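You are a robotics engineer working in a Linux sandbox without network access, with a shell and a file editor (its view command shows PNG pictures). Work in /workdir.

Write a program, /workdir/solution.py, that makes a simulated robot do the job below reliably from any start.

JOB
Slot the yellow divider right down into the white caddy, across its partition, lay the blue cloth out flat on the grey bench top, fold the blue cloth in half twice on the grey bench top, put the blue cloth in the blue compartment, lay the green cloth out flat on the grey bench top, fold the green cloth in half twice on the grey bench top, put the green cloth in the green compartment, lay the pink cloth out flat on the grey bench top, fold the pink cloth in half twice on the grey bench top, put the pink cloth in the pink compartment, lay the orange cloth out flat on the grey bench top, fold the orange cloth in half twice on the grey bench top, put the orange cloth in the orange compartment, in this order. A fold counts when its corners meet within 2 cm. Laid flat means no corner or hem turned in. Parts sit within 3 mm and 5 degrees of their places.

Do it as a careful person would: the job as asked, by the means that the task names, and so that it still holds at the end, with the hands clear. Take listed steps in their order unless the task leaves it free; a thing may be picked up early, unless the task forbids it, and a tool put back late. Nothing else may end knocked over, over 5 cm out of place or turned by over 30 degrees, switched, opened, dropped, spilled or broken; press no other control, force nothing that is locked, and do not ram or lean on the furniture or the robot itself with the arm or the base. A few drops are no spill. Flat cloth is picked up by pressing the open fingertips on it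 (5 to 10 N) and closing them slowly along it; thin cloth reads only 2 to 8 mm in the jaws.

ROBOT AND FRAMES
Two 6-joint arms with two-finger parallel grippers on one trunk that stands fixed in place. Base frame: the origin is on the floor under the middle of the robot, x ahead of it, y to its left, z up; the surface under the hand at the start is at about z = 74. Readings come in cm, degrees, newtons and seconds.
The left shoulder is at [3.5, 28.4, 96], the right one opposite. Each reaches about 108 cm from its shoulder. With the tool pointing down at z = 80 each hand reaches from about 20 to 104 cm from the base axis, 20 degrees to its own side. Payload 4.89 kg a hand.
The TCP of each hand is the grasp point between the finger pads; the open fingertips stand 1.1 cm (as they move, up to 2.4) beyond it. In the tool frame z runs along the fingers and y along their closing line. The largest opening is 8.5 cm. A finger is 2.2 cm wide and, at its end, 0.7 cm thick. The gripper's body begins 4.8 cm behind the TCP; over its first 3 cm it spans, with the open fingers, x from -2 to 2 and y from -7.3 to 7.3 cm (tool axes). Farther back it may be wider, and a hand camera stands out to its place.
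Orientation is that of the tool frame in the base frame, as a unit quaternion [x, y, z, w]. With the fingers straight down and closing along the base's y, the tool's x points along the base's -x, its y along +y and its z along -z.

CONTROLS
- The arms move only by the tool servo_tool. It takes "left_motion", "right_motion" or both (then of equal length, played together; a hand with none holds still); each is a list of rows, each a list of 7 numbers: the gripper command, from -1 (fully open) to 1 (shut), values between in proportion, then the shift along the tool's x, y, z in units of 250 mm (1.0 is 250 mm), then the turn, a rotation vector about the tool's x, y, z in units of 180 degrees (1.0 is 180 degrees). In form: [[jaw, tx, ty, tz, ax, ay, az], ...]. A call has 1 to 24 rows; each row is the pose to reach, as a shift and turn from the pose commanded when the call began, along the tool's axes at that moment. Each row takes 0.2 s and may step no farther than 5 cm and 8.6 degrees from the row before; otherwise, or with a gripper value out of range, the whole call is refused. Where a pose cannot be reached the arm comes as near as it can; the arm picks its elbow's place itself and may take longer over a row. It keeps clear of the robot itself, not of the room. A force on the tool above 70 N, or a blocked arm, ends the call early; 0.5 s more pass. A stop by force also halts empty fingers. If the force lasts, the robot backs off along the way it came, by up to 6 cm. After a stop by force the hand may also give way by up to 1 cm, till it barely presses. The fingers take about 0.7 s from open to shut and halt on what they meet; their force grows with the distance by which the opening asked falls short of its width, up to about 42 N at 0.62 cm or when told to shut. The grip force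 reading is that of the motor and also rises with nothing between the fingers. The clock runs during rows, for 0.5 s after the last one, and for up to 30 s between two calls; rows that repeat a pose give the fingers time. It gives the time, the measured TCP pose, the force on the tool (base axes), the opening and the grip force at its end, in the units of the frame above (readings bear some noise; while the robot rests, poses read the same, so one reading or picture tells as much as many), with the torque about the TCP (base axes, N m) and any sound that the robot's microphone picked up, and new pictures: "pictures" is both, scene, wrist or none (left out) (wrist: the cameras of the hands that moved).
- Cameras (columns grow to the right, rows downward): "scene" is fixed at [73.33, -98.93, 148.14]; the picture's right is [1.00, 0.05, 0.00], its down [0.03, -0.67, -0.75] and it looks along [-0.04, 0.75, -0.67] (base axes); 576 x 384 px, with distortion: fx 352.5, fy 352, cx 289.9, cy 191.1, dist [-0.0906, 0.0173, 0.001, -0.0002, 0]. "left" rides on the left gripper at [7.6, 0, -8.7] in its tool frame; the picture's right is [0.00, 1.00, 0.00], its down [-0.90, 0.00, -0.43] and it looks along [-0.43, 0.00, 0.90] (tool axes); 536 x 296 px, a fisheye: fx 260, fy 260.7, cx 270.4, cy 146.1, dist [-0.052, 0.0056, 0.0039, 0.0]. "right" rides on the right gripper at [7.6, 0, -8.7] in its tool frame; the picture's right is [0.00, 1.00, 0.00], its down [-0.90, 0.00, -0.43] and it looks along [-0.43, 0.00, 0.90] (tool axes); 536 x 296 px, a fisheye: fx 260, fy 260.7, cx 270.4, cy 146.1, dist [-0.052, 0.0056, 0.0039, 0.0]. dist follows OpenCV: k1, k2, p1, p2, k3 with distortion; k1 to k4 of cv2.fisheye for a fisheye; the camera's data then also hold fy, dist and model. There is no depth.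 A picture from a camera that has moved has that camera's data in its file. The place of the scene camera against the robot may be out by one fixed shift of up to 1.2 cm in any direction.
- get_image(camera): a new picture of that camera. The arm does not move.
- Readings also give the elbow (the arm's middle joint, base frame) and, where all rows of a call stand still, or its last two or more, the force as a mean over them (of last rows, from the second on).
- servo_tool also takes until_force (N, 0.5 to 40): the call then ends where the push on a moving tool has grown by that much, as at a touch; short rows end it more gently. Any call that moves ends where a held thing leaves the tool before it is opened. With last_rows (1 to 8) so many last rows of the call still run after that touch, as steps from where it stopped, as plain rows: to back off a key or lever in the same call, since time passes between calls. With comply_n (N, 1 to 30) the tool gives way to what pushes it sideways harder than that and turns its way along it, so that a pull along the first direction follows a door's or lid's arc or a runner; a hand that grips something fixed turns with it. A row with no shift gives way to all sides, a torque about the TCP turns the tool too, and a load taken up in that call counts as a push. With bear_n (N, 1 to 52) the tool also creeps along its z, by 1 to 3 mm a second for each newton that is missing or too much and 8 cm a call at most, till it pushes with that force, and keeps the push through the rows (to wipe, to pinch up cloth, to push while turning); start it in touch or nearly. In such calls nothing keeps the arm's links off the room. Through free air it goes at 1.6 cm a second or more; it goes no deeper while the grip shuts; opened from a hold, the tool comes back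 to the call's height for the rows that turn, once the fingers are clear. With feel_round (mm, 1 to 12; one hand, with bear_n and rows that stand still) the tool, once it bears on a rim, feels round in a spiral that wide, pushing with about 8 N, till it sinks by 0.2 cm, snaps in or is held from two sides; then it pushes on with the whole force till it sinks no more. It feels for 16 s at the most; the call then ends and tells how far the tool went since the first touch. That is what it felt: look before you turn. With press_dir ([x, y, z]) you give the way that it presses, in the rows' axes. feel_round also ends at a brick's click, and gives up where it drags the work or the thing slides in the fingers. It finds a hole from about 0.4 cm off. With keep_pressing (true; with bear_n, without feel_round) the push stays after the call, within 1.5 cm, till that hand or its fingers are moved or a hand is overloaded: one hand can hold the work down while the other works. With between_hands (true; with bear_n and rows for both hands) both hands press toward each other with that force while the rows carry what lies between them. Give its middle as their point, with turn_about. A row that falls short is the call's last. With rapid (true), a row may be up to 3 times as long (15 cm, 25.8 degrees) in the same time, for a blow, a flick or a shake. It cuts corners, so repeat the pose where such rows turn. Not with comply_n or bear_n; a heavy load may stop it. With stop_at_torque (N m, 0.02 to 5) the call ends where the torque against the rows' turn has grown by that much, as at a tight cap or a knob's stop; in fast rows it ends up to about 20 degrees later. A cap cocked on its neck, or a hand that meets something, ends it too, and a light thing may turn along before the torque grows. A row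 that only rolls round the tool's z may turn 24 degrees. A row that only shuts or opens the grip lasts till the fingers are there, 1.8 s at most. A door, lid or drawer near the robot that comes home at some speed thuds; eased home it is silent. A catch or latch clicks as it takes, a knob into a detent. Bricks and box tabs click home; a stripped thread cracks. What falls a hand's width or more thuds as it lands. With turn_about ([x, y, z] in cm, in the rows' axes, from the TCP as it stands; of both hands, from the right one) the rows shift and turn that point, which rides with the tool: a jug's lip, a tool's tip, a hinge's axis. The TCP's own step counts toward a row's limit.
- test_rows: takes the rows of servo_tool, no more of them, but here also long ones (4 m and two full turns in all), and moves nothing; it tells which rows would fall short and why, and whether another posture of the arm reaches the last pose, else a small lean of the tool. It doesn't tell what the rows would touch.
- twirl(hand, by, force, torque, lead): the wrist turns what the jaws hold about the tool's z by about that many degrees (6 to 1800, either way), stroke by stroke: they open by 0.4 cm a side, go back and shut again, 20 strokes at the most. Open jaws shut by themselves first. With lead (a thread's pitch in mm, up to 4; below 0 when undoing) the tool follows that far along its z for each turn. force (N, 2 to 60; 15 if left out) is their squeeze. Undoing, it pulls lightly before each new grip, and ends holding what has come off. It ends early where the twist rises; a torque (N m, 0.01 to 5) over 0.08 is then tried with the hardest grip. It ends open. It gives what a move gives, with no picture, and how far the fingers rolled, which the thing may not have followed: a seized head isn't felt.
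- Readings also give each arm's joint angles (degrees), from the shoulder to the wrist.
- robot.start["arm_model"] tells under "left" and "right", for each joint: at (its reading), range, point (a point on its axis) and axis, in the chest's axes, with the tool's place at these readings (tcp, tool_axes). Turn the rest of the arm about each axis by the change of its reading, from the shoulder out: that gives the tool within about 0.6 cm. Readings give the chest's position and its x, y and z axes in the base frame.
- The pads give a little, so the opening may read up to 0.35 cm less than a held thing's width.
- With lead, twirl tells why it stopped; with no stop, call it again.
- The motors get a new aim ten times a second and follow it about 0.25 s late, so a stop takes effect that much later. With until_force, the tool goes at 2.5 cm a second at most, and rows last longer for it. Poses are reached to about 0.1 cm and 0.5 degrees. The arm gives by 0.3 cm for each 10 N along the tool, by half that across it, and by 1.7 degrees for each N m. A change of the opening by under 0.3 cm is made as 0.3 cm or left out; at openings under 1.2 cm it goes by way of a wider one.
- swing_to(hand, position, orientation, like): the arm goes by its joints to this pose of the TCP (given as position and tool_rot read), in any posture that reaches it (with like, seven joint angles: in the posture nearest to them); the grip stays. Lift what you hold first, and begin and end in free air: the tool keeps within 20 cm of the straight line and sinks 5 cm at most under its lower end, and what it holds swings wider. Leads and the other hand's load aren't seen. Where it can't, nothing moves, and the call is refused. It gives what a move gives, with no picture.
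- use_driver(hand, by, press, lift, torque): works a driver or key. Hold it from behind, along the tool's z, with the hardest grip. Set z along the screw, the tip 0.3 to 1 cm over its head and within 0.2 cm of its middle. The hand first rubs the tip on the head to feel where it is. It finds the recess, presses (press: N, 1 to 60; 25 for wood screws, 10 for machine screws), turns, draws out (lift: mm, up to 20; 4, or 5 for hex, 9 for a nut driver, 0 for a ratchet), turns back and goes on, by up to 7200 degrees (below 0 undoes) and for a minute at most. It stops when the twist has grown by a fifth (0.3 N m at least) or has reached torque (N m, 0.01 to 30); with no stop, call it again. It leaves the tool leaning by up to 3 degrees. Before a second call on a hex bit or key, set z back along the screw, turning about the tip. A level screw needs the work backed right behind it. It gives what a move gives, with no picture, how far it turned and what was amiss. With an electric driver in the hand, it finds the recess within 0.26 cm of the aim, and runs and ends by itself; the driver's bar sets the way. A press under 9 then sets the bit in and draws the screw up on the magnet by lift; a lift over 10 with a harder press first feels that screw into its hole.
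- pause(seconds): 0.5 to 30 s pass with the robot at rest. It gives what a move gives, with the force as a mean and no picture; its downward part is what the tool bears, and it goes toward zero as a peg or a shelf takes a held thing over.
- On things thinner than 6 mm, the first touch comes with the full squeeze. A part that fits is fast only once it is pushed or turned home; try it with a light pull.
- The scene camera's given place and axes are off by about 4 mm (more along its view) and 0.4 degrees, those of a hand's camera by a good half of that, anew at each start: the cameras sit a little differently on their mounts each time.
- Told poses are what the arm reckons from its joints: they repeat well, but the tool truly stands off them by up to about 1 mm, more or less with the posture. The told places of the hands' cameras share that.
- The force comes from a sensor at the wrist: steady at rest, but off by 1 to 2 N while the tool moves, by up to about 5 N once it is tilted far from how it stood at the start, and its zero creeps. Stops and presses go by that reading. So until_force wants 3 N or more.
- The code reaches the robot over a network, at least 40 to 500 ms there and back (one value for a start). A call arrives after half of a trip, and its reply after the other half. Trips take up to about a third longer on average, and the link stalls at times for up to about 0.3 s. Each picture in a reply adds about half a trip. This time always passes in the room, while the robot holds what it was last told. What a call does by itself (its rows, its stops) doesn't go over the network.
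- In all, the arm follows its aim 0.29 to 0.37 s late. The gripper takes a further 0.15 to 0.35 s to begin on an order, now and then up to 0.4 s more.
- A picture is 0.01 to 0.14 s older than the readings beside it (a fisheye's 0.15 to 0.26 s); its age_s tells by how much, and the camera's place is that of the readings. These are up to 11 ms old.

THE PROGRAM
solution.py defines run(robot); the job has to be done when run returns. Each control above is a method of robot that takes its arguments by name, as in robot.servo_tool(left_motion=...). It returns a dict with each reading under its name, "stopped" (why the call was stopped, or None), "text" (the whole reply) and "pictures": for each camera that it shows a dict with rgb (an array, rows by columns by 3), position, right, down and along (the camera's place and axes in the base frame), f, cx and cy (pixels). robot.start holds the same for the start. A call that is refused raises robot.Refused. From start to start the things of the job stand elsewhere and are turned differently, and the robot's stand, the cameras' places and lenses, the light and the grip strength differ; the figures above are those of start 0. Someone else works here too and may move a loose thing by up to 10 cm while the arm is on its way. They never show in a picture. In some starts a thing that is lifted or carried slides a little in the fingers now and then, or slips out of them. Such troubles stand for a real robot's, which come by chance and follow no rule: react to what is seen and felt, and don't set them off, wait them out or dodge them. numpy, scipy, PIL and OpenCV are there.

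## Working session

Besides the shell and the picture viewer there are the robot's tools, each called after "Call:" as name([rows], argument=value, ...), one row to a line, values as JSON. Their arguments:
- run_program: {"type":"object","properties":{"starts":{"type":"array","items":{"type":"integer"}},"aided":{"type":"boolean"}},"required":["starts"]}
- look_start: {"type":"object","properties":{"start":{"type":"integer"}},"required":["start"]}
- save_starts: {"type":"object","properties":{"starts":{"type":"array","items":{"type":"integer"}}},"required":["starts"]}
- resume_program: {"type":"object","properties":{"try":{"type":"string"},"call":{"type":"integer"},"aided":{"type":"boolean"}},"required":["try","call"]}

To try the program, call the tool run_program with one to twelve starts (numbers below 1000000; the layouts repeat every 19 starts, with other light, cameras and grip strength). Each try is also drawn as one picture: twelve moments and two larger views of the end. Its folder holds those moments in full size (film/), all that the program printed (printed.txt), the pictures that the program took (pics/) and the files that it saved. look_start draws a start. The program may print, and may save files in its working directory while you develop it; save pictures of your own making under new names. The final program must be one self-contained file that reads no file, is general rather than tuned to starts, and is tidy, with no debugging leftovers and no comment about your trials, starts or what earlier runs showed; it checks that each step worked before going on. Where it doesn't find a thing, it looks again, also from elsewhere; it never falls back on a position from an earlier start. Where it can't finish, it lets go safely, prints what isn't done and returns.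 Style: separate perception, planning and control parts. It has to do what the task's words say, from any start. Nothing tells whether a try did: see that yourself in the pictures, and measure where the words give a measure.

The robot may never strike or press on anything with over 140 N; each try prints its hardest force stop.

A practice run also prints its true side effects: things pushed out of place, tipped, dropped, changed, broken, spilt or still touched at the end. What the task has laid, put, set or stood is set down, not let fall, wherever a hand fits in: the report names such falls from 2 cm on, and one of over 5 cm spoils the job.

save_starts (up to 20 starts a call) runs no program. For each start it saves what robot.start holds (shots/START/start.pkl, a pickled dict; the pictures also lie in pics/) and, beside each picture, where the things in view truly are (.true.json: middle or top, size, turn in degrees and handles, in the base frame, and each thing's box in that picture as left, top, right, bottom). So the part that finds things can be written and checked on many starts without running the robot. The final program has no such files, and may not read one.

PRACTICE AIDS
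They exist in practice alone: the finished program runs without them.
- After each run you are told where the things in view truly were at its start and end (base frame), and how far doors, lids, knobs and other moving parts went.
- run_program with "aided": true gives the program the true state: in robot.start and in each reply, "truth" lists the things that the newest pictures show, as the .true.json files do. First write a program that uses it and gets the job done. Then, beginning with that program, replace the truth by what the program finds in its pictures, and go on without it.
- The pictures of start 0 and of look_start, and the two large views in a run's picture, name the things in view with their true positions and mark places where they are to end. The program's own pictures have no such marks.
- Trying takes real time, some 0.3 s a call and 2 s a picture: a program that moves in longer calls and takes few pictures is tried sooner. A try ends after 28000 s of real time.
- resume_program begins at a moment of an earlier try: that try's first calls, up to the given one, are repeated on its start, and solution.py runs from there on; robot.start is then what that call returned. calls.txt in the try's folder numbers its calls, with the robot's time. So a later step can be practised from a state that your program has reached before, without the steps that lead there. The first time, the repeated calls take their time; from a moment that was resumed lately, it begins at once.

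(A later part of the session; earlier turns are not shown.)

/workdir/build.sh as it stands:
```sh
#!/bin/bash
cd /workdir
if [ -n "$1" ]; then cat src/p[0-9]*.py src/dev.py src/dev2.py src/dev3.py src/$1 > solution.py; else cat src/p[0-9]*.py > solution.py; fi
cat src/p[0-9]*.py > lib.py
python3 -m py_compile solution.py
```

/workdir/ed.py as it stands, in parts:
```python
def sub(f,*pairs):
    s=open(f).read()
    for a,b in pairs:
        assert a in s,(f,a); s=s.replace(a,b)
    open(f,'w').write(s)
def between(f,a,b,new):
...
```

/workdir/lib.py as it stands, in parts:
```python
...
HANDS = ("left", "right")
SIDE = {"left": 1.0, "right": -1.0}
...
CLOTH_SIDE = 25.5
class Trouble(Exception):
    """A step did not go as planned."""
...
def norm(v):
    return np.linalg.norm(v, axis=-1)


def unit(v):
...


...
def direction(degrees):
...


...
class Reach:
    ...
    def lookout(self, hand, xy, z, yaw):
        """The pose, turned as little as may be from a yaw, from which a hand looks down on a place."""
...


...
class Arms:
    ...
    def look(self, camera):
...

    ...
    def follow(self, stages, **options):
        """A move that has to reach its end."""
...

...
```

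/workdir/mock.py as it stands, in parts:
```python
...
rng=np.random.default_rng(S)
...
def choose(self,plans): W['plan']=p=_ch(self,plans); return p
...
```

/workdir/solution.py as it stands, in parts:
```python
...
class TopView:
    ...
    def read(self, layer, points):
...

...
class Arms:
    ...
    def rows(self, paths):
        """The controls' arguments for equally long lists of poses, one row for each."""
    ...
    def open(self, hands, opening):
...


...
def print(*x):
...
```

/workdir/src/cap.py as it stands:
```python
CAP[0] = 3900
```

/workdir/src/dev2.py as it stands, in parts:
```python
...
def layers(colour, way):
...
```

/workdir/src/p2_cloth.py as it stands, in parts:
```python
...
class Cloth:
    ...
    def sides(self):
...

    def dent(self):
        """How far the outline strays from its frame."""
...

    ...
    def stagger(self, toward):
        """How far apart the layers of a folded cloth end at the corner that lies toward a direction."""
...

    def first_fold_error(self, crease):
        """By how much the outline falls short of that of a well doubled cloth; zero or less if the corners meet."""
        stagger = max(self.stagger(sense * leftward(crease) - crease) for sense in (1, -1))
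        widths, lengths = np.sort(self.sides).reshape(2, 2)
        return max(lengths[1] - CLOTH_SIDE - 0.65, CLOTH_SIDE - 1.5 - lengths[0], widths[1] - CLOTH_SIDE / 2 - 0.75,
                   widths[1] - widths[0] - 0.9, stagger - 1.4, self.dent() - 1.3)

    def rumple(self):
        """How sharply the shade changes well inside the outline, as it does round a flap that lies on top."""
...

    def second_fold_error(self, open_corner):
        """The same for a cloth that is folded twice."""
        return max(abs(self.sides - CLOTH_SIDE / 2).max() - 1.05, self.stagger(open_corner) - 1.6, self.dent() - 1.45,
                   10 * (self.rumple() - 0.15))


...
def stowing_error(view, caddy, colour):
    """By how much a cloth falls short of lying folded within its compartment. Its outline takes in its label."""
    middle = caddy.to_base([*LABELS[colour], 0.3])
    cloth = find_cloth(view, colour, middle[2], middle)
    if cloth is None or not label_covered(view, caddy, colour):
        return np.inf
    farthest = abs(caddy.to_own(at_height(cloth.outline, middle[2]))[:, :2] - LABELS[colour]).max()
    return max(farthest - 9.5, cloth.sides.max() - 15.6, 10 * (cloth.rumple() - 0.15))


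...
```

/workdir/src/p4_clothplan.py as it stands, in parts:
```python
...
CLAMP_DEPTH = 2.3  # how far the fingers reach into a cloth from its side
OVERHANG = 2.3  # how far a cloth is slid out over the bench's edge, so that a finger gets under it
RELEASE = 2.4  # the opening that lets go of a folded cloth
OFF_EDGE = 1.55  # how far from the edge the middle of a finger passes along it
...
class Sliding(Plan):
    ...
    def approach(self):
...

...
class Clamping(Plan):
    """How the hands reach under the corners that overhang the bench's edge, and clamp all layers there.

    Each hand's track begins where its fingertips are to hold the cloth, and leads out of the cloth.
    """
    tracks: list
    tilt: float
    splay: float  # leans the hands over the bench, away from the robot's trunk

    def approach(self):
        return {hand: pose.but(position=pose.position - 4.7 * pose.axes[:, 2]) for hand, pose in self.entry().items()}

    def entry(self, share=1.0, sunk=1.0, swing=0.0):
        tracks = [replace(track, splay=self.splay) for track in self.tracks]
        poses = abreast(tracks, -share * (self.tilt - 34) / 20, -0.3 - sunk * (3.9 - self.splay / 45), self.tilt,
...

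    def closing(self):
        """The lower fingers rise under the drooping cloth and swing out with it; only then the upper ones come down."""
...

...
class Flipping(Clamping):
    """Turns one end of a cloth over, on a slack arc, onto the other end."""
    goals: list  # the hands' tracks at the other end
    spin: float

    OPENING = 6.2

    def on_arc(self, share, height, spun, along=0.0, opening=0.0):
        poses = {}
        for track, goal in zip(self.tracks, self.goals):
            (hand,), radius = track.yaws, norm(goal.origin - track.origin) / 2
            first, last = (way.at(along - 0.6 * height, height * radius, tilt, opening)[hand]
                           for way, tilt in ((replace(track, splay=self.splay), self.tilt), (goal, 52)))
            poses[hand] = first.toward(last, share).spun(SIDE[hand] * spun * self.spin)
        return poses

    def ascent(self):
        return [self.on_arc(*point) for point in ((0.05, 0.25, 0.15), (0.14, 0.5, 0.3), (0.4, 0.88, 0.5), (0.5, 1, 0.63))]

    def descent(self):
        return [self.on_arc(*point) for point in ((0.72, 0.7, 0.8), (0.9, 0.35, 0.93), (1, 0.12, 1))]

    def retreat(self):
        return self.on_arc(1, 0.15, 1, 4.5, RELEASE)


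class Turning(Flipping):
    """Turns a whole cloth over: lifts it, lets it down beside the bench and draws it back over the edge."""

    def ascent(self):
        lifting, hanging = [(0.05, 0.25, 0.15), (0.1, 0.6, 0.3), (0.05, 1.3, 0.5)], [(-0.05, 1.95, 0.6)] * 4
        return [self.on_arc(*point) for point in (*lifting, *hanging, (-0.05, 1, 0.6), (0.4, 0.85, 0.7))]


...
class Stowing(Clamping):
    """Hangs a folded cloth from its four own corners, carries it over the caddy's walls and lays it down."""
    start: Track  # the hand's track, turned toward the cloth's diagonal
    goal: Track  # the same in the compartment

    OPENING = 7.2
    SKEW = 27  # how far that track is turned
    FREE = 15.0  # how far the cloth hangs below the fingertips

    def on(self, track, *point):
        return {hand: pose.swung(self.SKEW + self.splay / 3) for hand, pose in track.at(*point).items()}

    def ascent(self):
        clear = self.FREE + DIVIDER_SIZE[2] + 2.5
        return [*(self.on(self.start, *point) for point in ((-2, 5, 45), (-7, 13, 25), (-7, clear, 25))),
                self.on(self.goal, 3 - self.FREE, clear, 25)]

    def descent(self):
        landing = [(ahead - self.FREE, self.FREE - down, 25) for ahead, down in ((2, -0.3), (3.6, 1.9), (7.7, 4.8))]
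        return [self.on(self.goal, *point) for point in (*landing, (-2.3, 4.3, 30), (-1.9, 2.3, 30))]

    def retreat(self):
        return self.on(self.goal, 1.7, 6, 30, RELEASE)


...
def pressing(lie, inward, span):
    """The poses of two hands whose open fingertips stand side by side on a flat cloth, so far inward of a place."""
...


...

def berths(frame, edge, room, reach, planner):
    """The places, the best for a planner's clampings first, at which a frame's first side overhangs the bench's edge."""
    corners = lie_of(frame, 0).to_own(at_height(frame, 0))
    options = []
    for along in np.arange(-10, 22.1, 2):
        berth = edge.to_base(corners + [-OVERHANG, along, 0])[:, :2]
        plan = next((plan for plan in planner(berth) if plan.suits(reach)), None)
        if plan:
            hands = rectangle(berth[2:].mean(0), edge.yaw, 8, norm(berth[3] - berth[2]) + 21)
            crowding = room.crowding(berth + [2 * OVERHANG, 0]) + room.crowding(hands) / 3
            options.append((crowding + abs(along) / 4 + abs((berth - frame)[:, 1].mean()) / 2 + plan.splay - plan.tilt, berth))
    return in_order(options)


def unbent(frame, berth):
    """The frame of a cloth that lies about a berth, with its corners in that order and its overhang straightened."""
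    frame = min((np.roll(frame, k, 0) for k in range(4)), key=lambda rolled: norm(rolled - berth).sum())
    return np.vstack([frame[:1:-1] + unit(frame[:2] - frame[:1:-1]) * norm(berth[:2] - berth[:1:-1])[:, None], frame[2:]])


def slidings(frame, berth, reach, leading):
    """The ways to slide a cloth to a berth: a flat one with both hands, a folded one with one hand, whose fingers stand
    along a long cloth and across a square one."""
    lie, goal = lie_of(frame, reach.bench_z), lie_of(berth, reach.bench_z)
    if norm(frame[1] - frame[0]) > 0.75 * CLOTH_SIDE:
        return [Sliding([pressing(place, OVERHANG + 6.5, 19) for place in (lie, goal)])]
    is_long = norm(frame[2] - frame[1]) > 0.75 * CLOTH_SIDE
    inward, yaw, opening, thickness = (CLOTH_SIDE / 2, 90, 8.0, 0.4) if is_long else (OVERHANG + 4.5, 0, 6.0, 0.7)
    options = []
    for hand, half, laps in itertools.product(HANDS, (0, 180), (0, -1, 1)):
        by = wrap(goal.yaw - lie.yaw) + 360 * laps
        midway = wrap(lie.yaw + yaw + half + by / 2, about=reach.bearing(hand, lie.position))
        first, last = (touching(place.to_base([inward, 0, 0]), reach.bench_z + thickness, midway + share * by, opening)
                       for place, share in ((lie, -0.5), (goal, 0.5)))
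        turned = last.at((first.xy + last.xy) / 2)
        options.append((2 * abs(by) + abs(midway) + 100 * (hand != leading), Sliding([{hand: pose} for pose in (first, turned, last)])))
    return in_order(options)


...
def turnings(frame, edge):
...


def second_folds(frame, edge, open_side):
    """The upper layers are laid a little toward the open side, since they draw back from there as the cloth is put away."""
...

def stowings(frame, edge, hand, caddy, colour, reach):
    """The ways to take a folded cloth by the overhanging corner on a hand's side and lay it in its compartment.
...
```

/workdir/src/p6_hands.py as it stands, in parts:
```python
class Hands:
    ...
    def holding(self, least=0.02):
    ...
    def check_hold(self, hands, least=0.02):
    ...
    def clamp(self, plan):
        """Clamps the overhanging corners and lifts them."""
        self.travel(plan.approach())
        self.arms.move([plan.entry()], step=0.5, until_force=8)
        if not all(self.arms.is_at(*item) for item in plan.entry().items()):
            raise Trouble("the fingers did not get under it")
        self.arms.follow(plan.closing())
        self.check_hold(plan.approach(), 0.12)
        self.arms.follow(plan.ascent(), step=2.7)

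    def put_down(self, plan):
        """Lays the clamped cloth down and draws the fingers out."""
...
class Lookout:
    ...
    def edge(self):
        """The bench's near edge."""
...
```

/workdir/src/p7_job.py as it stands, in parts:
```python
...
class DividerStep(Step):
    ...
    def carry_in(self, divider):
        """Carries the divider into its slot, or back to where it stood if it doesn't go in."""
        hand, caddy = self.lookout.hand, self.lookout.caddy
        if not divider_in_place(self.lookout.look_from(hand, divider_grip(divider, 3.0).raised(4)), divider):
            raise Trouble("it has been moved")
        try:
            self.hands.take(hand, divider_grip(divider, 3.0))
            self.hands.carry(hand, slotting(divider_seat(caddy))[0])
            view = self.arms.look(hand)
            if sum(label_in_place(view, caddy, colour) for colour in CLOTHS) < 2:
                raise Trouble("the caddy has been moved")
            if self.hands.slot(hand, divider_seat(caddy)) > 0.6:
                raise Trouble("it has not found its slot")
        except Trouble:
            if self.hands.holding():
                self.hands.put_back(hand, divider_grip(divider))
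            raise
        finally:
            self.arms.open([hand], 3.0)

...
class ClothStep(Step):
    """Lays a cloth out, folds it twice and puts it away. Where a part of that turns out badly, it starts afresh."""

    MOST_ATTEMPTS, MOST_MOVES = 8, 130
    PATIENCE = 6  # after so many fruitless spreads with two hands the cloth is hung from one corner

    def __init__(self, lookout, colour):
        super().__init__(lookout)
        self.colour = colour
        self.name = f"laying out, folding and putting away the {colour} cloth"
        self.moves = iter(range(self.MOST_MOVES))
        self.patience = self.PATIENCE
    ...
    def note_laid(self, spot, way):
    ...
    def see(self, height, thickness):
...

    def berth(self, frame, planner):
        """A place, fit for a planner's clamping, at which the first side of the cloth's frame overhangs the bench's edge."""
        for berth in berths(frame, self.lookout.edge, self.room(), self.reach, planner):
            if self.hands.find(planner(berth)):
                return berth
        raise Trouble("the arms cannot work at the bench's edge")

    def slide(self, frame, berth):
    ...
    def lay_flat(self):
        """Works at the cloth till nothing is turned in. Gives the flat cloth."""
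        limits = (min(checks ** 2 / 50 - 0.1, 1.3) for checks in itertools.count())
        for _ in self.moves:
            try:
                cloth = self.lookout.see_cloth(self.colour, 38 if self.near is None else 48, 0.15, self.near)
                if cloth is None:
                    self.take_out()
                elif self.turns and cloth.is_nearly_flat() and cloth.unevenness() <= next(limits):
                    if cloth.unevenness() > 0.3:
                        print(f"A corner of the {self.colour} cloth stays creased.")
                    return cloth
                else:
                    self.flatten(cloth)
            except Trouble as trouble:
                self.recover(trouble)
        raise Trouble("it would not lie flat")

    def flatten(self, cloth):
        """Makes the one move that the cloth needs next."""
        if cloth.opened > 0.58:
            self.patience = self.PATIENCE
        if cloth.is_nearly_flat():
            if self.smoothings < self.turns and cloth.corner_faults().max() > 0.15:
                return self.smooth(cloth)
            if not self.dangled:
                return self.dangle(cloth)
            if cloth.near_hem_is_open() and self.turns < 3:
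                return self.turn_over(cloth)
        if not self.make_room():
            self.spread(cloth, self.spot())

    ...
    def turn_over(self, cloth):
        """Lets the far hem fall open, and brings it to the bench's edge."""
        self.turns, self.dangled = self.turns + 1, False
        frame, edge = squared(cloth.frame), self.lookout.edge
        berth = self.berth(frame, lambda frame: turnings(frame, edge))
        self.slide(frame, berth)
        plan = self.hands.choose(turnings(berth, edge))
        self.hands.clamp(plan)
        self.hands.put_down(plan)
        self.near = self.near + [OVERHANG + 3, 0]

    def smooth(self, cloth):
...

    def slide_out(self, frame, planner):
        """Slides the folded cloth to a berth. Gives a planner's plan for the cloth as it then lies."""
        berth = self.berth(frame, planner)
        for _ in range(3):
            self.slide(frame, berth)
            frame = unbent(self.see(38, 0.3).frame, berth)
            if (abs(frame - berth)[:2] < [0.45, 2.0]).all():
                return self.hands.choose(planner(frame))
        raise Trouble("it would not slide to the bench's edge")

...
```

```bash
cd /workdir && cat ed.py && cat > /tmp/c1.py <<'E'
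from ed import *
f='src/p4_clothplan.py'
sub(f,
("OVERHANG = 2.3  # how far a cloth is slid out over the bench's edge, so that a finger gets under it\n",""),
("""    OPENING = 6.2

""","""    OPENING, LEAST_HOLD, OVERHANGS = 6.2, 0.185, (2.05, 1.5, 2.6)

"""),
('''draws it back over the edge."""

    def ascent(self):
        lifting''','''draws it back over the edge."""

    LEAST_HOLD, OVERHANGS = 0.115, (2.05, 1.45)

    def ascent(self):
        lifting'''),
("    OPENING = 7.2\n","    OPENING, LEAST_HOLD, OVERHANGS = 7.2, 0.3, (2.3, 2.9, 1.7)\n"),
("""and leads out of the cloth.
""","""and leads out of the cloth.
    The jaws read more than LEAST_HOLD where they have all layers. OVERHANGS are tried in turn till they do:
    a limp layer wants little overhang, and a short one much.
"""),
("def berths(frame, edge, room, reach, planner):","def berths(frame, overhang, edge, room, reach, planner):"),
("corners + [-OVERHANG, along, 0]","corners + [-overhang, along, 0]"),
("berth + [2 * OVERHANG, 0]","berth + [overhang + 2.3, 0]"),
("pressing(place, OVERHANG + 6.5, 19)","pressing(place, 8.6, 19)"),
("(OVERHANG + 4.5, 0, 6.0, 0.7)","(6.8, 0, 6.0, 0.7)"),
("""    return np.vstack([frame[:1:-1] + unit(frame[:2] - frame[:1:-1]) * norm(berth[:2] - berth[:1:-1])[:, None], frame[2:]])
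""","""    sides = frame[:2] - frame[:1:-1]
    lengths = np.maximum(norm(sides), norm(berth[:2] - berth[:1:-1]))
    return np.vstack([frame[:1:-1] + unit(sides) * lengths[:, None], frame[2:]])


def has_berthed(frame, berth):
    off = (frame - berth)[:2]
    return abs(off[:, 0].mean()) < 0.35 and (abs(off) < [0.8, 2.0]).all()
"""))
f='src/p6_hands.py'
sub(f,
('"""Clamps the overhanging corners and lifts them."""','"""Clamps the overhanging corners and lifts them. Where a layer is missed, it backs out and gives False."""'),
("""        self.check_hold(plan.approach(), 0.12)
        self.arms.follow(plan.ascent(), step=2.7)
""","""        if len(self.holding(plan.LEAST_HOLD)) < len(plan.tracks):
            self.arms.follow([*plan.closing()[-3::-1], plan.entry(), plan.approach()], step=2)
            return False
        self.arms.follow(plan.ascent(), step=2.7)
        return True
"""))
f='src/p7_job.py'
sub(f,
("def berth(self, frame, planner):","def berth(self, frame, overhang, planner):"),
("berths(frame, self.lookout.edge,","berths(frame, overhang, self.lookout.edge,"),
("checks ** 2 / 50 - 0.1","checks ** 2 / 80 - 0.02"),
("""        berth = self.berth(frame, lambda frame: turnings(frame, edge))
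        self.slide(frame, berth)
        plan = self.hands.choose(turnings(berth, edge))
        self.hands.clamp(plan)
        self.hands.put_down(plan)
        self.near = self.near + [OVERHANG + 3, 0]
""","""        for overhang in Turning.OVERHANGS:
            berth = self.berth(frame, overhang, lambda frame: turnings(frame, edge))
            self.slide(frame, berth)
            frame, plan = berth, self.hands.choose(turnings(berth, edge))
            if self.hands.clamp(plan):
                self.near = self.near + [overhang + 3, 0]
                return self.hands.put_down(plan)
        self.turns = self.MOST_TURNS
        raise Trouble("the fingers would not get hold of its hem")
"""),
("self.turns < 3:","self.turns < self.MOST_TURNS:"),
("MOST_ATTEMPTS, MOST_MOVES = 8, 130","MOST_ATTEMPTS, MOST_MOVES, MOST_TURNS = 8, 130, 3"))
between(f,"    def slide_out(self","        view = self.arms.look(hand)\n        if not any(label",'''    def slide_out(self, frame, berth):
        """Slides the folded cloth till it lies at a berth. Gives its frame there."""
        for _ in range(3):
            self.slide(frame, berth)
            frame = unbent(self.see(38, 0.3).frame, berth)
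            if has_berthed(frame, berth):
                return frame
        raise Trouble("it would not slide to the bench's edge")

    def take_at_edge(self, frame, overhangs, planner):
        """Slides the folded cloth out over the bench's edge and lifts it there. Gives the planner's plan for that."""
        for overhang in overhangs:
            frame = self.slide_out(frame, self.berth(frame, overhang, planner))
            plan = self.hands.choose(planner(frame))
            if self.hands.clamp(plan):
                return plan
        raise Trouble("the fingers would not get hold of all its layers")

    def fold_again(self, doubled):
        """Gives the direction in which the cloth's four own corners then lie."""
        side = SIDE[self.lookout.hand]
        self.hands.put_down(self.take_at_edge(np.roll(doubled.frame, -int(side), 0), Flipping.OVERHANGS,
                                              lambda frame: second_folds(frame, self.lookout.edge, direction(90 * side))))
        self.note_laid(self.near + [CLOTH_SIDE / 4, 0], direction(180))
        self.patience = 0
        return unit([1, side])

    def stow(self, open_corner):
        hand, caddy = self.lookout.hand, self.lookout.caddy
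        cloth = self.see(30, 0.7)
        if cloth.second_fold_error(open_corner) > self.leeway:
            raise Trouble("the corners of the second fold don't meet")
        frame = np.roll(cloth.frame, HANDS.index(hand) - np.argmax(cloth.frame @ open_corner), 0)
        plan = self.take_at_edge(frame, Stowing.OVERHANGS,
                                 lambda frame: stowings(frame, self.lookout.edge, hand, caddy, self.colour, self.reach))
''')
f='src/p2_cloth.py'
sub(f,
("lengths[1] - CLOTH_SIDE - 0.65","lengths[1] - CLOTH_SIDE - 0.8"),
("widths[1] - widths[0] - 0.9, stagger - 1.4","widths[1] - widths[0] - 1.0, stagger - 1.8"),
("max() - 1.05, self.stagger(open_corner) - 1.6, self.dent() - 1.45,\n                   10 * (self.rumple() - 0.15))","max() - 1.15, self.stagger(open_corner) - 1.7, self.dent() - 1.5,\n                   10 * (self.rumple() - 0.19))"),
("farthest - 9.5, cloth.sides.max() - 15.6, 10 * (cloth.rumple() - 0.15)","farthest - 9.9, cloth.sides.max() - 16.5, 10 * (cloth.rumple() - 0.185)"))
E
PYTHONPATH=.:$PYTHONPATH python3 /tmp/c1.py && grep -n "OVERHANG\b" src/p*.py; ./build.sh cap.py && sed -n '/def stow(self/,/^def run/p' src/p7_job.py && cat mock.py
```

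```text
def sub(f,*pairs):
    s=open(f).read()
    for a,b in pairs:
        assert a in s,(f,a); s=s.replace(a,b)
    open(f,'w').write(s)
def between(f,a,b,new):
    s=open(f).read(); i=s.index(a); j=s.index(b,i) if b else len(s); open(f,'w').write(s[:i]+new+s[j:])
    def stow(self, open_corner):
        hand, caddy = self.lookout.hand, self.lookout.caddy
        cloth = self.see(30, 0.7)
        if cloth.second_fold_error(open_corner) > self.leeway:
            raise Trouble("the corners of the second fold don't meet")
        frame = np.roll(cloth.frame, HANDS.index(hand) - np.argmax(cloth.frame @ open_corner), 0)
        plan = self.take_at_edge(frame, Stowing.OVERHANGS,
                                 lambda frame: stowings(frame, self.lookout.edge, hand, caddy, self.colour, self.reach))
        view = self.arms.look(hand)
        if not any(label_in_place(view, caddy, colour) for colour in CLOTHS):
            self.hands.let_go(self.spot())
            self.lookout.see_caddy()
            raise Trouble("the caddy has been moved")
        self.hands.put_down(plan)
        self.lookout.bench.forget(self.colour)
        self.lookout.bare_labels.discard(self.colour)
        view = self.lookout.look_down(caddy.to_base([*LABELS[self.colour], 0])[:2], 30)
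        if stowing_error(view, caddy, self.colour) > 2 * self.leeway:
            self.take_out()
            raise Trouble("it did not stay folded in its compartment")


def run(robot):
"""Kinematic stand-in for the robot: runs solution.py to catch coding slips."""
import sys,os,pickle,copy,runpy,numpy as np,cv2
from scipy.spatial.transform import Rotation as R
S=int(sys.argv[1]); start=pickle.load(open(f'/workdir/shots/{S}/start.pkl','rb'))
OFF=np.array([(0,0),(0,5),(-5,0),(-15,0),(-10,0),(-5,0),(0,10),(5,0),(0,5),(-10,5),(0,0),(0,-5),(-10,0),(5,5),(5,5),(-5,0),(-10,5),(-10,-5),(5,-10)][S])
os.makedirs('/tmp/mock',exist_ok=True); os.chdir('/tmp/mock'); sys.path.insert(0,'/workdir'); import solution as L
rng=np.random.default_rng(S)
COL=dict(blue=(70,105,185),green=(75,150,95),pink=(205,125,155),orange=(200,105,55),yellow=(200,150,30))
cad=np.array([64,-42])+OFF; W={'div':L.Placed(np.r_[cad+[0,21],77.2],0.)}
cl={c:L.rectangle(np.array(p)+OFF,a,19,11) for c,p,a in(('blue',(55,20),80),('green',(76,32),30),('pink',(86,10),70),('orange',(87,-11),100))}
def render(pic):
    v=L.View.__new__(L.View); v.data=pic; v.place(np.zeros(6)); im=np.full((pic['rgb'].shape[0]*3,pic['rgb'].shape[1]*3,3),60,np.uint8)
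    def poly(P,c,hull=False):
        Q=np.vstack([np.linspace(a,b,40) for a,b in zip(P,np.roll(P,-1,0))]); cv2.fillPoly(im,[np.round((v.project(Q)*3+1)*8).astype(np.int32)],c,cv2.LINE_8,3)
    poly(L.at_height(L.rectangle(np.array([77.5,0])+OFF,0,70,140),74),(180,180,180))
    for c,m in L.LABELS.items():
        poly(L.at_height(L.rectangle(cad+m,0,13,13),74.45),COL[c]); poly(L.at_height(L.rectangle(cad+m,0,1.5,7),74.45),(200,200,200))
    poly(L.at_height(L.rectangle(cad+[0,21],0,22,5),74.5),(50,50,50))
    for c,P in cl.items(): poly(L.at_height(P,74.2),COL[c])
    if W.get('nick'): poly(L.at_height(np.array(W['nick'][1:]),74.2),(180,180,180))
    B=W['div'].to_base(L.BOX_CORNERS*L.DIVIDER_SIZE)
    for f in((0,1,5,4),(2,3,7,6),(1,3,7,5)): poly(B[list(f)],COL['yellow'])
    return cv2.resize(im,None,fx=1/3,fy=1/3,interpolation=cv2.INTER_AREA)
class Robot:
    class Refused(Exception): pass
    def __init__(s):
        s.shut={}; s.r=dict(start); s.start=start; s.Rm={h:R.from_quat(start[h+'_tool_rot']).as_matrix() for h in L.HANDS}
        start['truth']=[dict(name='white cloth caddy',centre=[*cad,76],yaw=0)]
        for p in start['pictures'].values(): p['rgb']=render(p)
    def servo_tool(s,**k):
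        r=dict(s.r); r['stopped']=None; r['pictures']={}; n=set()
        for h in L.HANDS:
            if h+'_motion' not in k: continue
            rows=np.array(k[h+'_motion']); n.add(len(rows)); assert 1<=len(rows)<=24 and len(n)==1 and abs(rows[:,0]).max()<=1
            p0,R0=np.array(r[h+'_position']),s.Rm[h]; pp,Rp=p0,R0; j=list(r[h+'_joint angles'])
            for row in rows:
                p=p0+R0@row[1:4]*25; Rn=R0@R.from_rotvec(row[4:]*np.pi).as_matrix(); rv=R.from_matrix(Rp.T@Rn).as_rotvec(degrees=True)
                assert np.linalg.norm(p-pp)<=5 and (np.linalg.norm(rv)<=8.6 or np.linalg.norm(rv[:2])<1e-3 and abs(rv[2])<24),(p-pp,rv)
                assert not(row[0]<1 and s.shut.get(h) and p[2]>83 and 'force' not in str(s.r.get('stopped')) and s.shut[h]=='pinch'),'opened in the air'
                s.shut[h]=row[0]==1 and ('pinch' if 'bear_n' in k and rows[0,0]<1 else s.shut.get(h) or 1)
                j[-1]+=L.SIDE[h]*L.wrap(L.heading(Rn[:,0])-L.heading(Rp[:,0])); pp,Rp=p,Rn
            s.Rm[h]=Rp; r[h+'_position']=pp.round(2).tolist(); r[h+'_tool_rot']=R.from_matrix(Rp).as_quat().tolist(); r[h+'_joint angles']=j
            r[h+'_gripper_width']=max((1-rows[-1,0])*4.25,0.6)
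        r['clock']=round(r['clock']+0.2*len(rows)+0.9,1)
        if k.get('until_force') in (4,8.5): r['right_position'][2]+=1; r['stopped']='force'
        if k.get('until_force')==3 and len(k)==3: r['stopped']='force'
        s.r=r; return r
    def test_rows(s,**k): assert all(len(v)<=24 for v in k.values()); return dict(text='ok',stopped=None)
    def pause(s,seconds): return s.r
    def get_image(s,camera):
        p=dict(start['pictures'][camera])
        if camera!='scene':
            M=s.Rm[camera]; p.update(position=s.r[camera+'_position']+M@[7.6,0,-8.7],right=M@[0,1,0],down=M@[-.903,0,-.43],along=M@[-.43,0,.903])
        p['rgb']=render(p); return dict(pictures={camera:p},truth=[dict(name=c+' cloth',centre=[*P.mean(0),74.2],own_corners=L.at_height(P,74.1).round(1).tolist(),lies_open=1,top_z=75) for c,P in cl.items()])
def hook(name,f):
    o=getattr(L.Hands,name)
    def w(self,*a,**k): r=o(self,*a,**k); f(*a); return r
    setattr(L.Hands,name,w)
BAD=0.25*(len(sys.argv)>2)
def put(p,back,l,w,c=None):
    t=p.track; m=np.mean([g.xy for g in p.grips.values()],0); c=max(cl,key=lambda c:L.depth_inside(cl[c],m))
    cl[c]=L.rectangle(t.origin[:2]-back*t.way,L.heading(t.way),l,w); W['c']=c
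    if BAD and c=='green' and 'p' not in W: W['p']=1; cl['pink']=L.rectangle(np.array([66,-3])+OFF,20,22,12)
def laid(p,*a):
    if p.free<12: put(p,p.free-5.7,12.7+3*(rng.random()<BAD),25.3)
    else: put(p,p.free-12.7,*([rng.choice([25.3,22.7]),25.3] if len(p.grips)==2 else [24,14]))
hook('lay',laid)
_ch=L.Hands.choose
def choose(self,plans): W['plan']=p=_ch(self,plans); return p
L.Hands.choose=choose
_op=L.Arms.open
def opened(self,hands,o):
    _op(self,hands,o); p=W.get('plan')
    if isinstance(p,L.Turning): cl[W['c']]=L.rectangle(np.mean([g.origin for g in p.goals],0)-[11.7,0,0],0,25.3-2*(rng.random()<0.3),25.3)
    if isinstance(p,L.Turning) and rng.random()<0.6: P=np.roll(cl[W['c']],rng.integers(4),0); W['nick']=(W['c'],P[0],P[0]+(P[1]-P[0])*0.11,P[0]+(P[3]-P[0])*0.11)
    if type(p) is L.Flipping: cl[W['c']]=L.rectangle(np.mean([g.origin for g in p.goals],0)-[5.1,0,0],0,12.7+3*(rng.random()<BAD),np.ptp(cl[W['c']][:,1]))
    if isinstance(p,L.Stowing): cl[W['c']]=L.rectangle(cad+L.LABELS[W['c']],0,12.7+4*(rng.random()<BAD),12.7)
L.Arms.open=opened
hook('slot',lambda *a:W.update(div=L.Placed(np.r_[cad,77.0],0.)))
def stroked(t,*a):
    W['nick']=None
    if len(t.stops)<4:
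        a,b=(np.mean([p.xy for p in s.values()],0) for s in (t.stops[0],t.stops[-1])); h=min(t.stops[0])
        cl[W['c']]=(cl[W['c']]-a)@L.turn('z',t.stops[-1][h].yaw-t.stops[0][h].yaw)[:2,:2].T+b
        if len(t.stops)==3 and len(t.stops[0])==2 and rng.random()<0.4: cl[W['c']]=L.rectangle(b-[6.9,0],0,25.3,25.3)
    elif 'c' in W and 540<abs(L.area(cl[W['c']])) and rng.random()<0.5: cl[W['c']]=L.rectangle(cl[W['c']].mean(0),0,25.3,25.3)
hook('slide',stroked)
rb=Robot(); L.run(rb); print('clock',rb.r['clock'])
```

```bash
cd /workdir && cat src/p1_percep.py; ./build.sh; awk 'length>120' solution.py | wc -l; awk 'length>125' solution.py | wc -l; awk 'length>130' solution.py; wc -l solution.py; python3 -m pyflakes solution.py 2>&1 | head
```

```text
# ======================================================================================
# Perception
# ======================================================================================

# Hue, hue tolerance, least saturation and least brightness of each colour, with the bench balanced to white.
COLOURS = {"blue": (222, 17, 0.3, 0.42), "green": (135, 35, 0.17, 0.17), "pink": (336, 22, 0.17, 0.25),
           "orange": (17, 13, 0.33, 0.3), "yellow": (43, 11, 0.38, 0.17)}


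class View:
    """One picture together with the model of its camera."""

    def __init__(self, picture, tint, mount_error=None):
        self.data = picture
        self.place(np.zeros(6) if mount_error is None else mount_error)
        rgb = picture["rgb"].astype(np.float32) / np.float32(tint)
        hsv = cv2.cvtColor(cv2.GaussianBlur(rgb, (0, 0), 1.0), cv2.COLOR_RGB2HSV)
        grey = hsv[..., 2][hsv[..., 1] < 0.12]
        self.rgb = rgb / np.float32(max(np.percentile(grey, 90), 40.0) if grey.size else 180.0)

    @staticmethod
    def tint_of(picture):
        """The camera's colour cast, taken from the bright colourless surfaces."""
        rgb = cv2.GaussianBlur(picture["rgb"].astype(np.float32), (0, 0), 1.5).reshape(-1, 3)
        pale = rgb[(np.ptp(rgb, axis=1) < 0.28 * rgb.max(1)) & (rgb.max(1) < 250)]
        bright = pale[pale.sum(1) >= np.percentile(pale.sum(1), 80)]
        return np.median(bright / bright.mean(1, keepdims=True), axis=0)

    def place(self, mount_error):
        """Sets the camera's pose: the told one, shifted and turned in the camera's own axes."""
        axes = np.array([self.data[key] for key in ("right", "down", "along")], float)
        self.position = np.asarray(self.data["position"], float) + mount_error[:3] @ axes
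        self.axes = Rotation.from_rotvec(mount_error[3:], degrees=True).as_matrix() @ axes

    def project(self, points):
        d = self.data
        k = d["dist"]
        q = (np.asarray(points, float) - self.position) @ self.axes.T
        radius = np.hypot(q[..., 0], q[..., 1]) + 1e-9
        angle = np.arctan2(radius, q[..., 2])
        if d["model"] == "fisheye":
            bent = angle * np.polyval([k[3], k[2], k[1], k[0], 1], angle ** 2)
        else:
            plain = np.tan(np.minimum(angle, 1.2))
            bent = plain * np.polyval([k[4], k[1], k[0], 1], plain ** 2)
        return q[..., :2] * (bent / radius)[..., None] * [d["f"], d["fy"]] + [d["cx"], d["cy"]]

    def sees(self, pixels, margin=2):
        rows, columns = self.rgb.shape[:2]
        inside = np.all((pixels >= margin) & (pixels <= [columns - 1 - margin, rows - 1 - margin]), -1)
        if self.data["model"] == "fisheye":
            inside &= norm(pixels - [self.data["cx"], self.data["cy"]]) < columns / 2 - 8
        return inside

    def behind_fingers(self, pixels):
        """Which pixels of a hand's camera the wide open fingers cover."""
        u, v = np.moveaxis((pixels - [self.data["cx"], self.data["cy"]]) / self.data["f"], -1, 0)
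        covered = (v > 0.5) | (v > 0.13) & (abs(u) > 0.28) & (abs(u) < 0.25 + 1.8 * v)
        return covered & (self.data["model"] == "fisheye")

    def sample(self, pixels):
        pixels = pixels.astype(np.float32)
        return cv2.remap(self.rgb, pixels[..., 0], pixels[..., 1], cv2.INTER_LINEAR)

    def share_of(self, colour, points):
        """How many of the points that are in view show a colour."""
        pixels = self.project(points)
        pixels = pixels[self.sees(pixels)]
        return has_colour(cv2.cvtColor(self.sample(pixels[None]), cv2.COLOR_RGB2HSV), colour).mean() if len(pixels) else 0


def has_colour(hsv, colour):
    hue, tolerance, saturation, brightness = COLOURS[colour]
    return (abs(wrap(hsv[..., 0] - hue)) < tolerance) & (hsv[..., 1] > saturation) & (hsv[..., 2] > brightness)


class TopView:
    """A picture redrawn on a level plane; the first index runs along x, the second along y."""

    def __init__(self, view, z, centre, half, cell):
        self.cell = cell
        self.origin = np.asarray(centre, float)[:2] - half
        steps = np.arange(int(round(2 * half / cell)) + 1) * cell
        self.xy = self.origin + np.stack(np.meshgrid(steps, steps, indexing="ij"), -1)
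        pixels = view.project(at_height(self.xy, z))
        self.seen = view.sees(pixels) & ~view.behind_fingers(pixels)
        self.rgb = cv2.GaussianBlur(view.sample(pixels), (0, 0), 0.8) * view.sees(pixels)[..., None]
        self.hsv = cv2.cvtColor(self.rgb, cv2.COLOR_RGB2HSV)

    def mask(self, colour):
        return has_colour(self.hsv, colour)

    def read(self, layer, points):
        index = np.moveaxis((np.asarray(points) - self.origin) / self.cell, -1, 0)
        return ndimage.map_coordinates(layer.astype(np.float32), index, order=1)

    def filled(self, polygon):
        points = np.round((polygon - self.origin) / self.cell).astype(np.int32)[:, ::-1]
        return cv2.fillPoly(np.zeros(self.seen.shape, np.uint8), [points.copy()], 1) > 0

    def outlines(self, mask, least_area):
        """The outlines of a mask's patches in the base frame: anticlockwise, the largest first."""
        contours, _ = cv2.findContours(mask.astype(np.uint8), cv2.RETR_EXTERNAL, cv2.CHAIN_APPROX_NONE)
        found = [self.origin + c[:, 0, ::-1] * self.cell for c in contours
                 if cv2.contourArea(c) * self.cell ** 2 >= least_area]
        return sorted((p if area(p) > 0 else p[::-1] for p in found), key=area, reverse=True)


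def area(polygon):
    return float(cross(polygon, np.roll(polygon, -1, 0)).sum() / 2)


def centroid(polygon):
    following = np.roll(polygon, -1, 0)
    return ((polygon + following) * cross(polygon, following)[:, None]).sum(0) / (6 * area(polygon))


def bounding_box(points):
    """Middle, yaw of the long side, length and width of the smallest rectangle round the points."""
    centre, (a, b), yaw = cv2.minAreaRect(np.asarray(points, np.float32))
    return np.array(centre), (yaw if a >= b else yaw + 90), max(a, b), min(a, b)


def depth_inside(polygon, point):
    return cv2.pointPolygonTest(np.asarray(polygon, np.float32), (float(point[0]), float(point[1])), True)


# ---- the caddy and the divider ---------------------------------------------------------

@dataclass
class Placed:
    """Where a rigid thing is: its reference point, its turn about the vertical and how far its x axis dips."""
    position: np.ndarray
    yaw: float
    dip: float = 0.0

    def to_base(self, points):
        return self.position + np.asarray(points, float) @ turn("ZY", [self.yaw, self.dip]).T

    def to_own(self, points):
        return (np.asarray(points, float) - self.position) @ turn("ZY", [self.yaw, self.dip])


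def spot_caddy(view, bench_z):
    """Finds the caddy roughly from the pattern of its labels; the position is that of its floor."""
    top = TopView(view, bench_z + CADDY_FLOOR, (65, 0), 90, 0.4)
    patches = []
    for colour in LABELS:
        for outline in top.outlines(top.mask(colour), 70):
            middle, _, length, width = bounding_box(outline)
            if 10 < length < 17.5 and width > 8:
                patches.append((colour, middle))
    for count in (4, 3):
        for chosen in itertools.combinations(patches, count):
            if len({colour for colour, _ in chosen}) < count:
                continue
            model = np.array([LABELS[colour] for colour, _ in chosen])
            seen = np.array([middle for _, middle in chosen])
            a, b = model - model.mean(0), seen - seen.mean(0)
            yaw = heading([(a * b).sum(), cross(a, b).sum()])
            offsets = seen - model @ turn("z", yaw)[:2, :2].T
            if norm(offsets - offsets.mean(0)).max() < 2.0:
                return Placed(at_height(offsets.mean(0), bench_z + CADDY_FLOOR), yaw)
    return None


def find_edges(view, points, outward, colour, reach, by_colour):
    """Looks across the expected rim of a coloured thing for the place where it borders on grey.

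    Gives which of the points have such an edge, the edges' pixels and their normals in the picture.
    """
    pixels = view.project(points)
    steps = np.arange(-reach - 4, reach + 4.01, 0.25)
    along = np.array([-1.0, 0.0, 1.0])[:, None, None, None] * leftward(outward)[:, None]
    grid = pixels[:, None] + steps[:, None] * outward[:, None] + along
    rgb = np.mean([view.sample(g) for g in grid], axis=0)
    hsv = cv2.cvtColor(rgb, cv2.COLOR_RGB2HSV)
    coloured = has_colour(hsv, colour)
    grey = (hsv[..., 1] < 0.2) & (hsv[..., 2] > 0.35)
    signal = rgb[..., 1] - rgb[..., 2] if by_colour else -rgb[..., 1]
    found, edges = [], []
    for i in np.flatnonzero(view.sees(grid[1]).all(1)):
        ends = 16 + np.flatnonzero(coloured[i, 16:-17] & ~coloured[i, 17:-16])
        if len(ends) == 0:
            continue
        k = ends[-1]
        if coloured[i, k - 15:k - 3].all() and grey[i, k + 10:k + 16].all():
            inner, outer = signal[i, k - 15:k - 9].mean(), signal[i, k + 10:k + 16].mean()
            if inner - outer > 0.08:
                covered = (signal[i, k - 9:k + 10] - outer) / (inner - outer)
                found.append(i)
                edges.append(pixels[i] + (steps[k - 9] + 0.25 * (covered.sum() - 0.5)) * outward[i])
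    return np.array(found, int), np.reshape(edges, (-1, 2)), outward[found]


def rim_edges(view, placed, rim, colour, reach, by_colour=False):
    """Edge measurements along a closed rim that is given by its corners in a thing's own frame."""
    points, tangents = [], []
    for a, b in zip(rim, np.roll(rim, -1, 0)):
        for t in np.arange(0.7, norm(b - a) - 0.6, 0.5):
            points.append(a + t * unit(b - a))
            tangents.append(unit(b - a))
    points = np.array(points)
    pixels = view.project(placed.to_base(points))
    outward = leftward(unit(view.project(placed.to_base(points + 0.1 * np.array(tangents))) - pixels))
    outward *= -np.sign(area(view.project(placed.to_base(rim))))
    found, edges, normals = find_edges(view, placed.to_base(points), outward, colour, reach, by_colour)
    return view, points[found], edges, normals


def fit_edges(measure, placed, leeway, reaches, least, calibrated=()):
    """Fits a thing's pose to edges that are measured ever closer to where they are expected.

    'leeway' tells how far each of the pose's numbers may be out. The error of the camera's mount is fitted too
    for the views in 'calibrated'. Gives the pose and that error.
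    """
    first = np.r_[placed.position, placed.yaw, placed.dip, 0.0, np.zeros(6 if calibrated else 0)]
    leeway = np.r_[leeway, 1.0, [0.3] * (len(first) - 6)]

    def misfit(x):
        for view in calibrated:
            view.place(x[6:])
        pixels = np.concatenate([((view.project(Placed(x[:3], *x[3:5]).to_base(points)) - edges) * normals).sum(1)
                                 for view, points, edges, normals in measurements]) + x[5]
        return np.r_[np.arcsinh(2 * pixels) / 2, 0.3 * (x - first) / leeway]

    best = first
    for reach in reaches:
        measurements = measure(Placed(best[:3], *best[3:5]), reach)
        if sum(len(measurement[1]) for measurement in measurements) < least:
            raise Trouble("a thing is not where it was expected")
        best = least_squares(misfit, best).x
    if np.percentile(abs(misfit(best)), 85) > 0.9:
        raise Trouble("the pictures of a thing disagree")
    return Placed(best[:3], *best[3:5]), best[6:]


def on_label(colour, side):
    """The corners of a square about a label's middle, in the caddy's frame."""
    return at_height(rectangle(LABELS[colour], 0, side, side), 0)


def measure_caddy(views, caddy, colours=CLOTHS, calibrate=False, height_leeway=0.001):
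    """Fits the edges of some labels. Gives the caddy's pose and, if asked, the camera's error on its mount."""
    def measure(placed, reach):
        return [rim_edges(view, placed, on_label(colour, LABEL_SIDE), colour, reach)
                for view in views for colour in colours]

    return fit_edges(measure, caddy, [50, 50, height_leeway, 50, 0.001], (14, 5, 2), 40 * len(views),
                     views if calibrate else ())


def label_in_place(view, caddy, colour):
    return view.share_of(colour, caddy.to_base(along_sides(on_label(colour, LABEL_SIDE - 1.6), 10))) > 0.76


def label_covered(view, caddy, colour):
    """Whether a cloth of the label's own colour hides its lettering."""
    points = np.vstack([along_sides(on_label(colour, side), 10) for side in (1, 3, 5, 7)])
    return view.share_of(colour, caddy.to_base(points)) > 0.96


DIVIDER_ENDS = np.array([[-13.0, 0.0, 0.0], [13.0, 0.0, 0.0]])
BOX_CORNERS = np.array(list(itertools.product((-0.5, 0.5), repeat=3)))


def spot_divider(view, top_z):
    """Finds the upright divider roughly; the position is that of its middle."""
    top = TopView(view, top_z, view.position, 70, 0.15)
    yellow = cv2.morphologyEx(top.mask("yellow").astype(np.uint8), cv2.MORPH_OPEN, np.ones((3, 3), np.uint8))
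    for outline in top.outlines(yellow, 8):
        middle, yaw, length, width = bounding_box(outline)
        away = leftward(direction(yaw))
        away *= np.sign(away @ (middle - view.position[:2]))
        crest = outline[(outline - middle) @ away > width / 2 - 0.8]
        span = (crest - middle) @ direction(yaw)
        if abs(np.ptp(span) - DIVIDER_SIZE[0]) < 2.5:
            middle = middle + away * (width - DIVIDER_SIZE[1]) / 2 + direction(yaw) * (span.max() + span.min()) / 2
            return Placed(at_height(middle, top_z - DIVIDER_SIZE[2] / 2), yaw)
    return None


def divider_in_place(view, divider):
    crest = np.linspace(*DIVIDER_ENDS, 40) + [0, 0, DIVIDER_SIZE[2] / 2]
    return max(view.share_of("yellow", divider.to_base(crest + [0, aside, 0])) for aside in (-0.3, 0, 0.3)) > 0.6


def measure_divider(views, divider):
    """Fits the divider's silhouette."""
    corners = BOX_CORNERS * DIVIDER_SIZE

    def measure(placed, reach):
        measurements = []
        for view in views:
            rays = (placed.to_base(corners) - view.position) @ view.axes.T
            hull = cv2.convexHull(np.float32(rays[:, :2] / rays[:, 2:]), returnPoints=False)[:, 0]
            measurements.append(rim_edges(view, placed, corners[hull], "yellow", reach, by_colour=True))
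        return measurements

    return fit_edges(measure, divider, (5, 5, 1, 10, 5), (20, 10, 3), 30)[0]


33
8
        options.append((2 * abs(by) + abs(midway) + 100 * (hand != leading), Sliding([{hand: pose} for pose in (first, turned, last)])))
2033 solution.py
python3.13: No module named pyflakes
```

```bash
cd /workdir && python3 - <<'E'
from ed import *
sub('mock.py',("r[h+'_gripper_width']=max((1-rows[-1,0])*4.25,0.6)","r[h+'_gripper_width']=max((1-rows[-1,0])*4.25,0.1 if len(sys.argv)>2 and rows[0,0]<0 and len(rows)==9 and 'bear_n' not in k and rng.random()<0.3 else 0.6)"))
E
./build.sh; for a in "0" "3 bad" "17 bad" "9 bad" "18 bad" "13"; do (python3 mock.py $a 2>&1 | sort | uniq -c | sort -rn | head -8 | cut -c1-150 | sed "s/^/$a: /") & done; wait; python3 - <<'E'
import ast,re
s=open('/workdir/solution.py').read(); t=ast.parse(s)
names=[n.name for n in ast.walk(t) if isinstance(n,(ast.FunctionDef,ast.ClassDef))]+[n.id for n in ast.walk(t) if isinstance(n,ast.Name) and isinstance(n.ctx,ast.Store)]+[n.attr for n in ast.walk(t) if isinstance(n,ast.Attribute) and isinstance(n.ctx,ast.Store)]
print({n for n in names if len(re.findall(r'\b'+n+r'\b',s))<2})
loads={n.attr for n in ast.walk(t) if isinstance(n,ast.Attribute) and isinstance(n.ctx,ast.Load)}
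print({n.attr for n in ast.walk(t) if isinstance(n,ast.Attribute) and isinstance(n.ctx,ast.Store)}-loads)
print({n.target.id for n in ast.walk(t) if isinstance(n,ast.AnnAssign)}-loads)
for f in ast.walk(t):
    if isinstance(f,ast.FunctionDef):
        u={n.id for n in ast.walk(f) if isinstance(n,ast.Name) and isinstance(n.ctx,ast.Load)}
        x=[a.arg for a in f.args.args if a.arg not in u and a.arg not in('self','cls')]+[n.id for n in ast.walk(f) if isinstance(n,ast.Name) and isinstance(n.ctx,ast.Store) and n.id not in u and n.id!='_']
        if x: print(f.name,x)
E
```

```text
0:       1 clock 1068.6
0:       1 The job is done.
13:       1 clock 1157.7
13:       1 The job is done.
18 bad:       2 The green cloth needs another go: the fingers would not get hold of its hem.
18 bad:       1 clock 1681.6
18 bad:       1 The orange cloth needs another go: the corners of the first fold don't meet.
18 bad:       1 The job is done.
18 bad:       1 The green cloth needs another go: the corners of the first fold don't meet.
18 bad:       1 The blue cloth needs another go: the corners of the second fold don't meet.
18 bad:       1 The blue cloth needs another go: the corners of the first fold don't meet.
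17 bad:       1 clock 1493.4
17 bad:       1 The pink cloth needs another go: the fingers would not get hold of its hem.
17 bad:       1 The orange cloth needs another go: the corners of the first fold don't meet.
17 bad:       1 The job is done.
17 bad:       1 The blue cloth needs another go: the corners of the second fold don't meet.
9 bad:       8 The green cloth needs another go: the corners of the first fold don't meet.
9 bad:       4 The green cloth needs another go: the fingers would not get hold of its hem.
9 bad:       1 clock 2520.0
9 bad:       1 The blue cloth needs another go: the fingers would not get hold of its hem.
9 bad:       1 The blue cloth needs another go: the corners of the first fold don't meet.
9 bad:       1 Not done: laying out, folding and putting away the green cloth; laying out, folding and putting away the pink cloth; laying out, folding and p
9 bad:       1 Giving up: the green cloth went wrong time after time.
3 bad:       8 The green cloth needs another go: it would not lie flat.
3 bad:       7 The green cloth needs another go: the fingers would not get hold of its hem.
3 bad:       1 clock 4490.3
3 bad:       1 The blue cloth needs another go: the fingers would not get hold of its hem.
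3 bad:       1 Not done: laying out, folding and putting away the green cloth; laying out, folding and putting away the pink cloth; laying out, folding and p
3 bad:       1 Giving up: the green cloth went wrong time after time.
{'OTHER'}
set()
{'straight'}
spot_divider ['length']
two_hand_spreads ['room']
landmarks ['reach']
landmarks ['reach']
landmarks ['reach']
```

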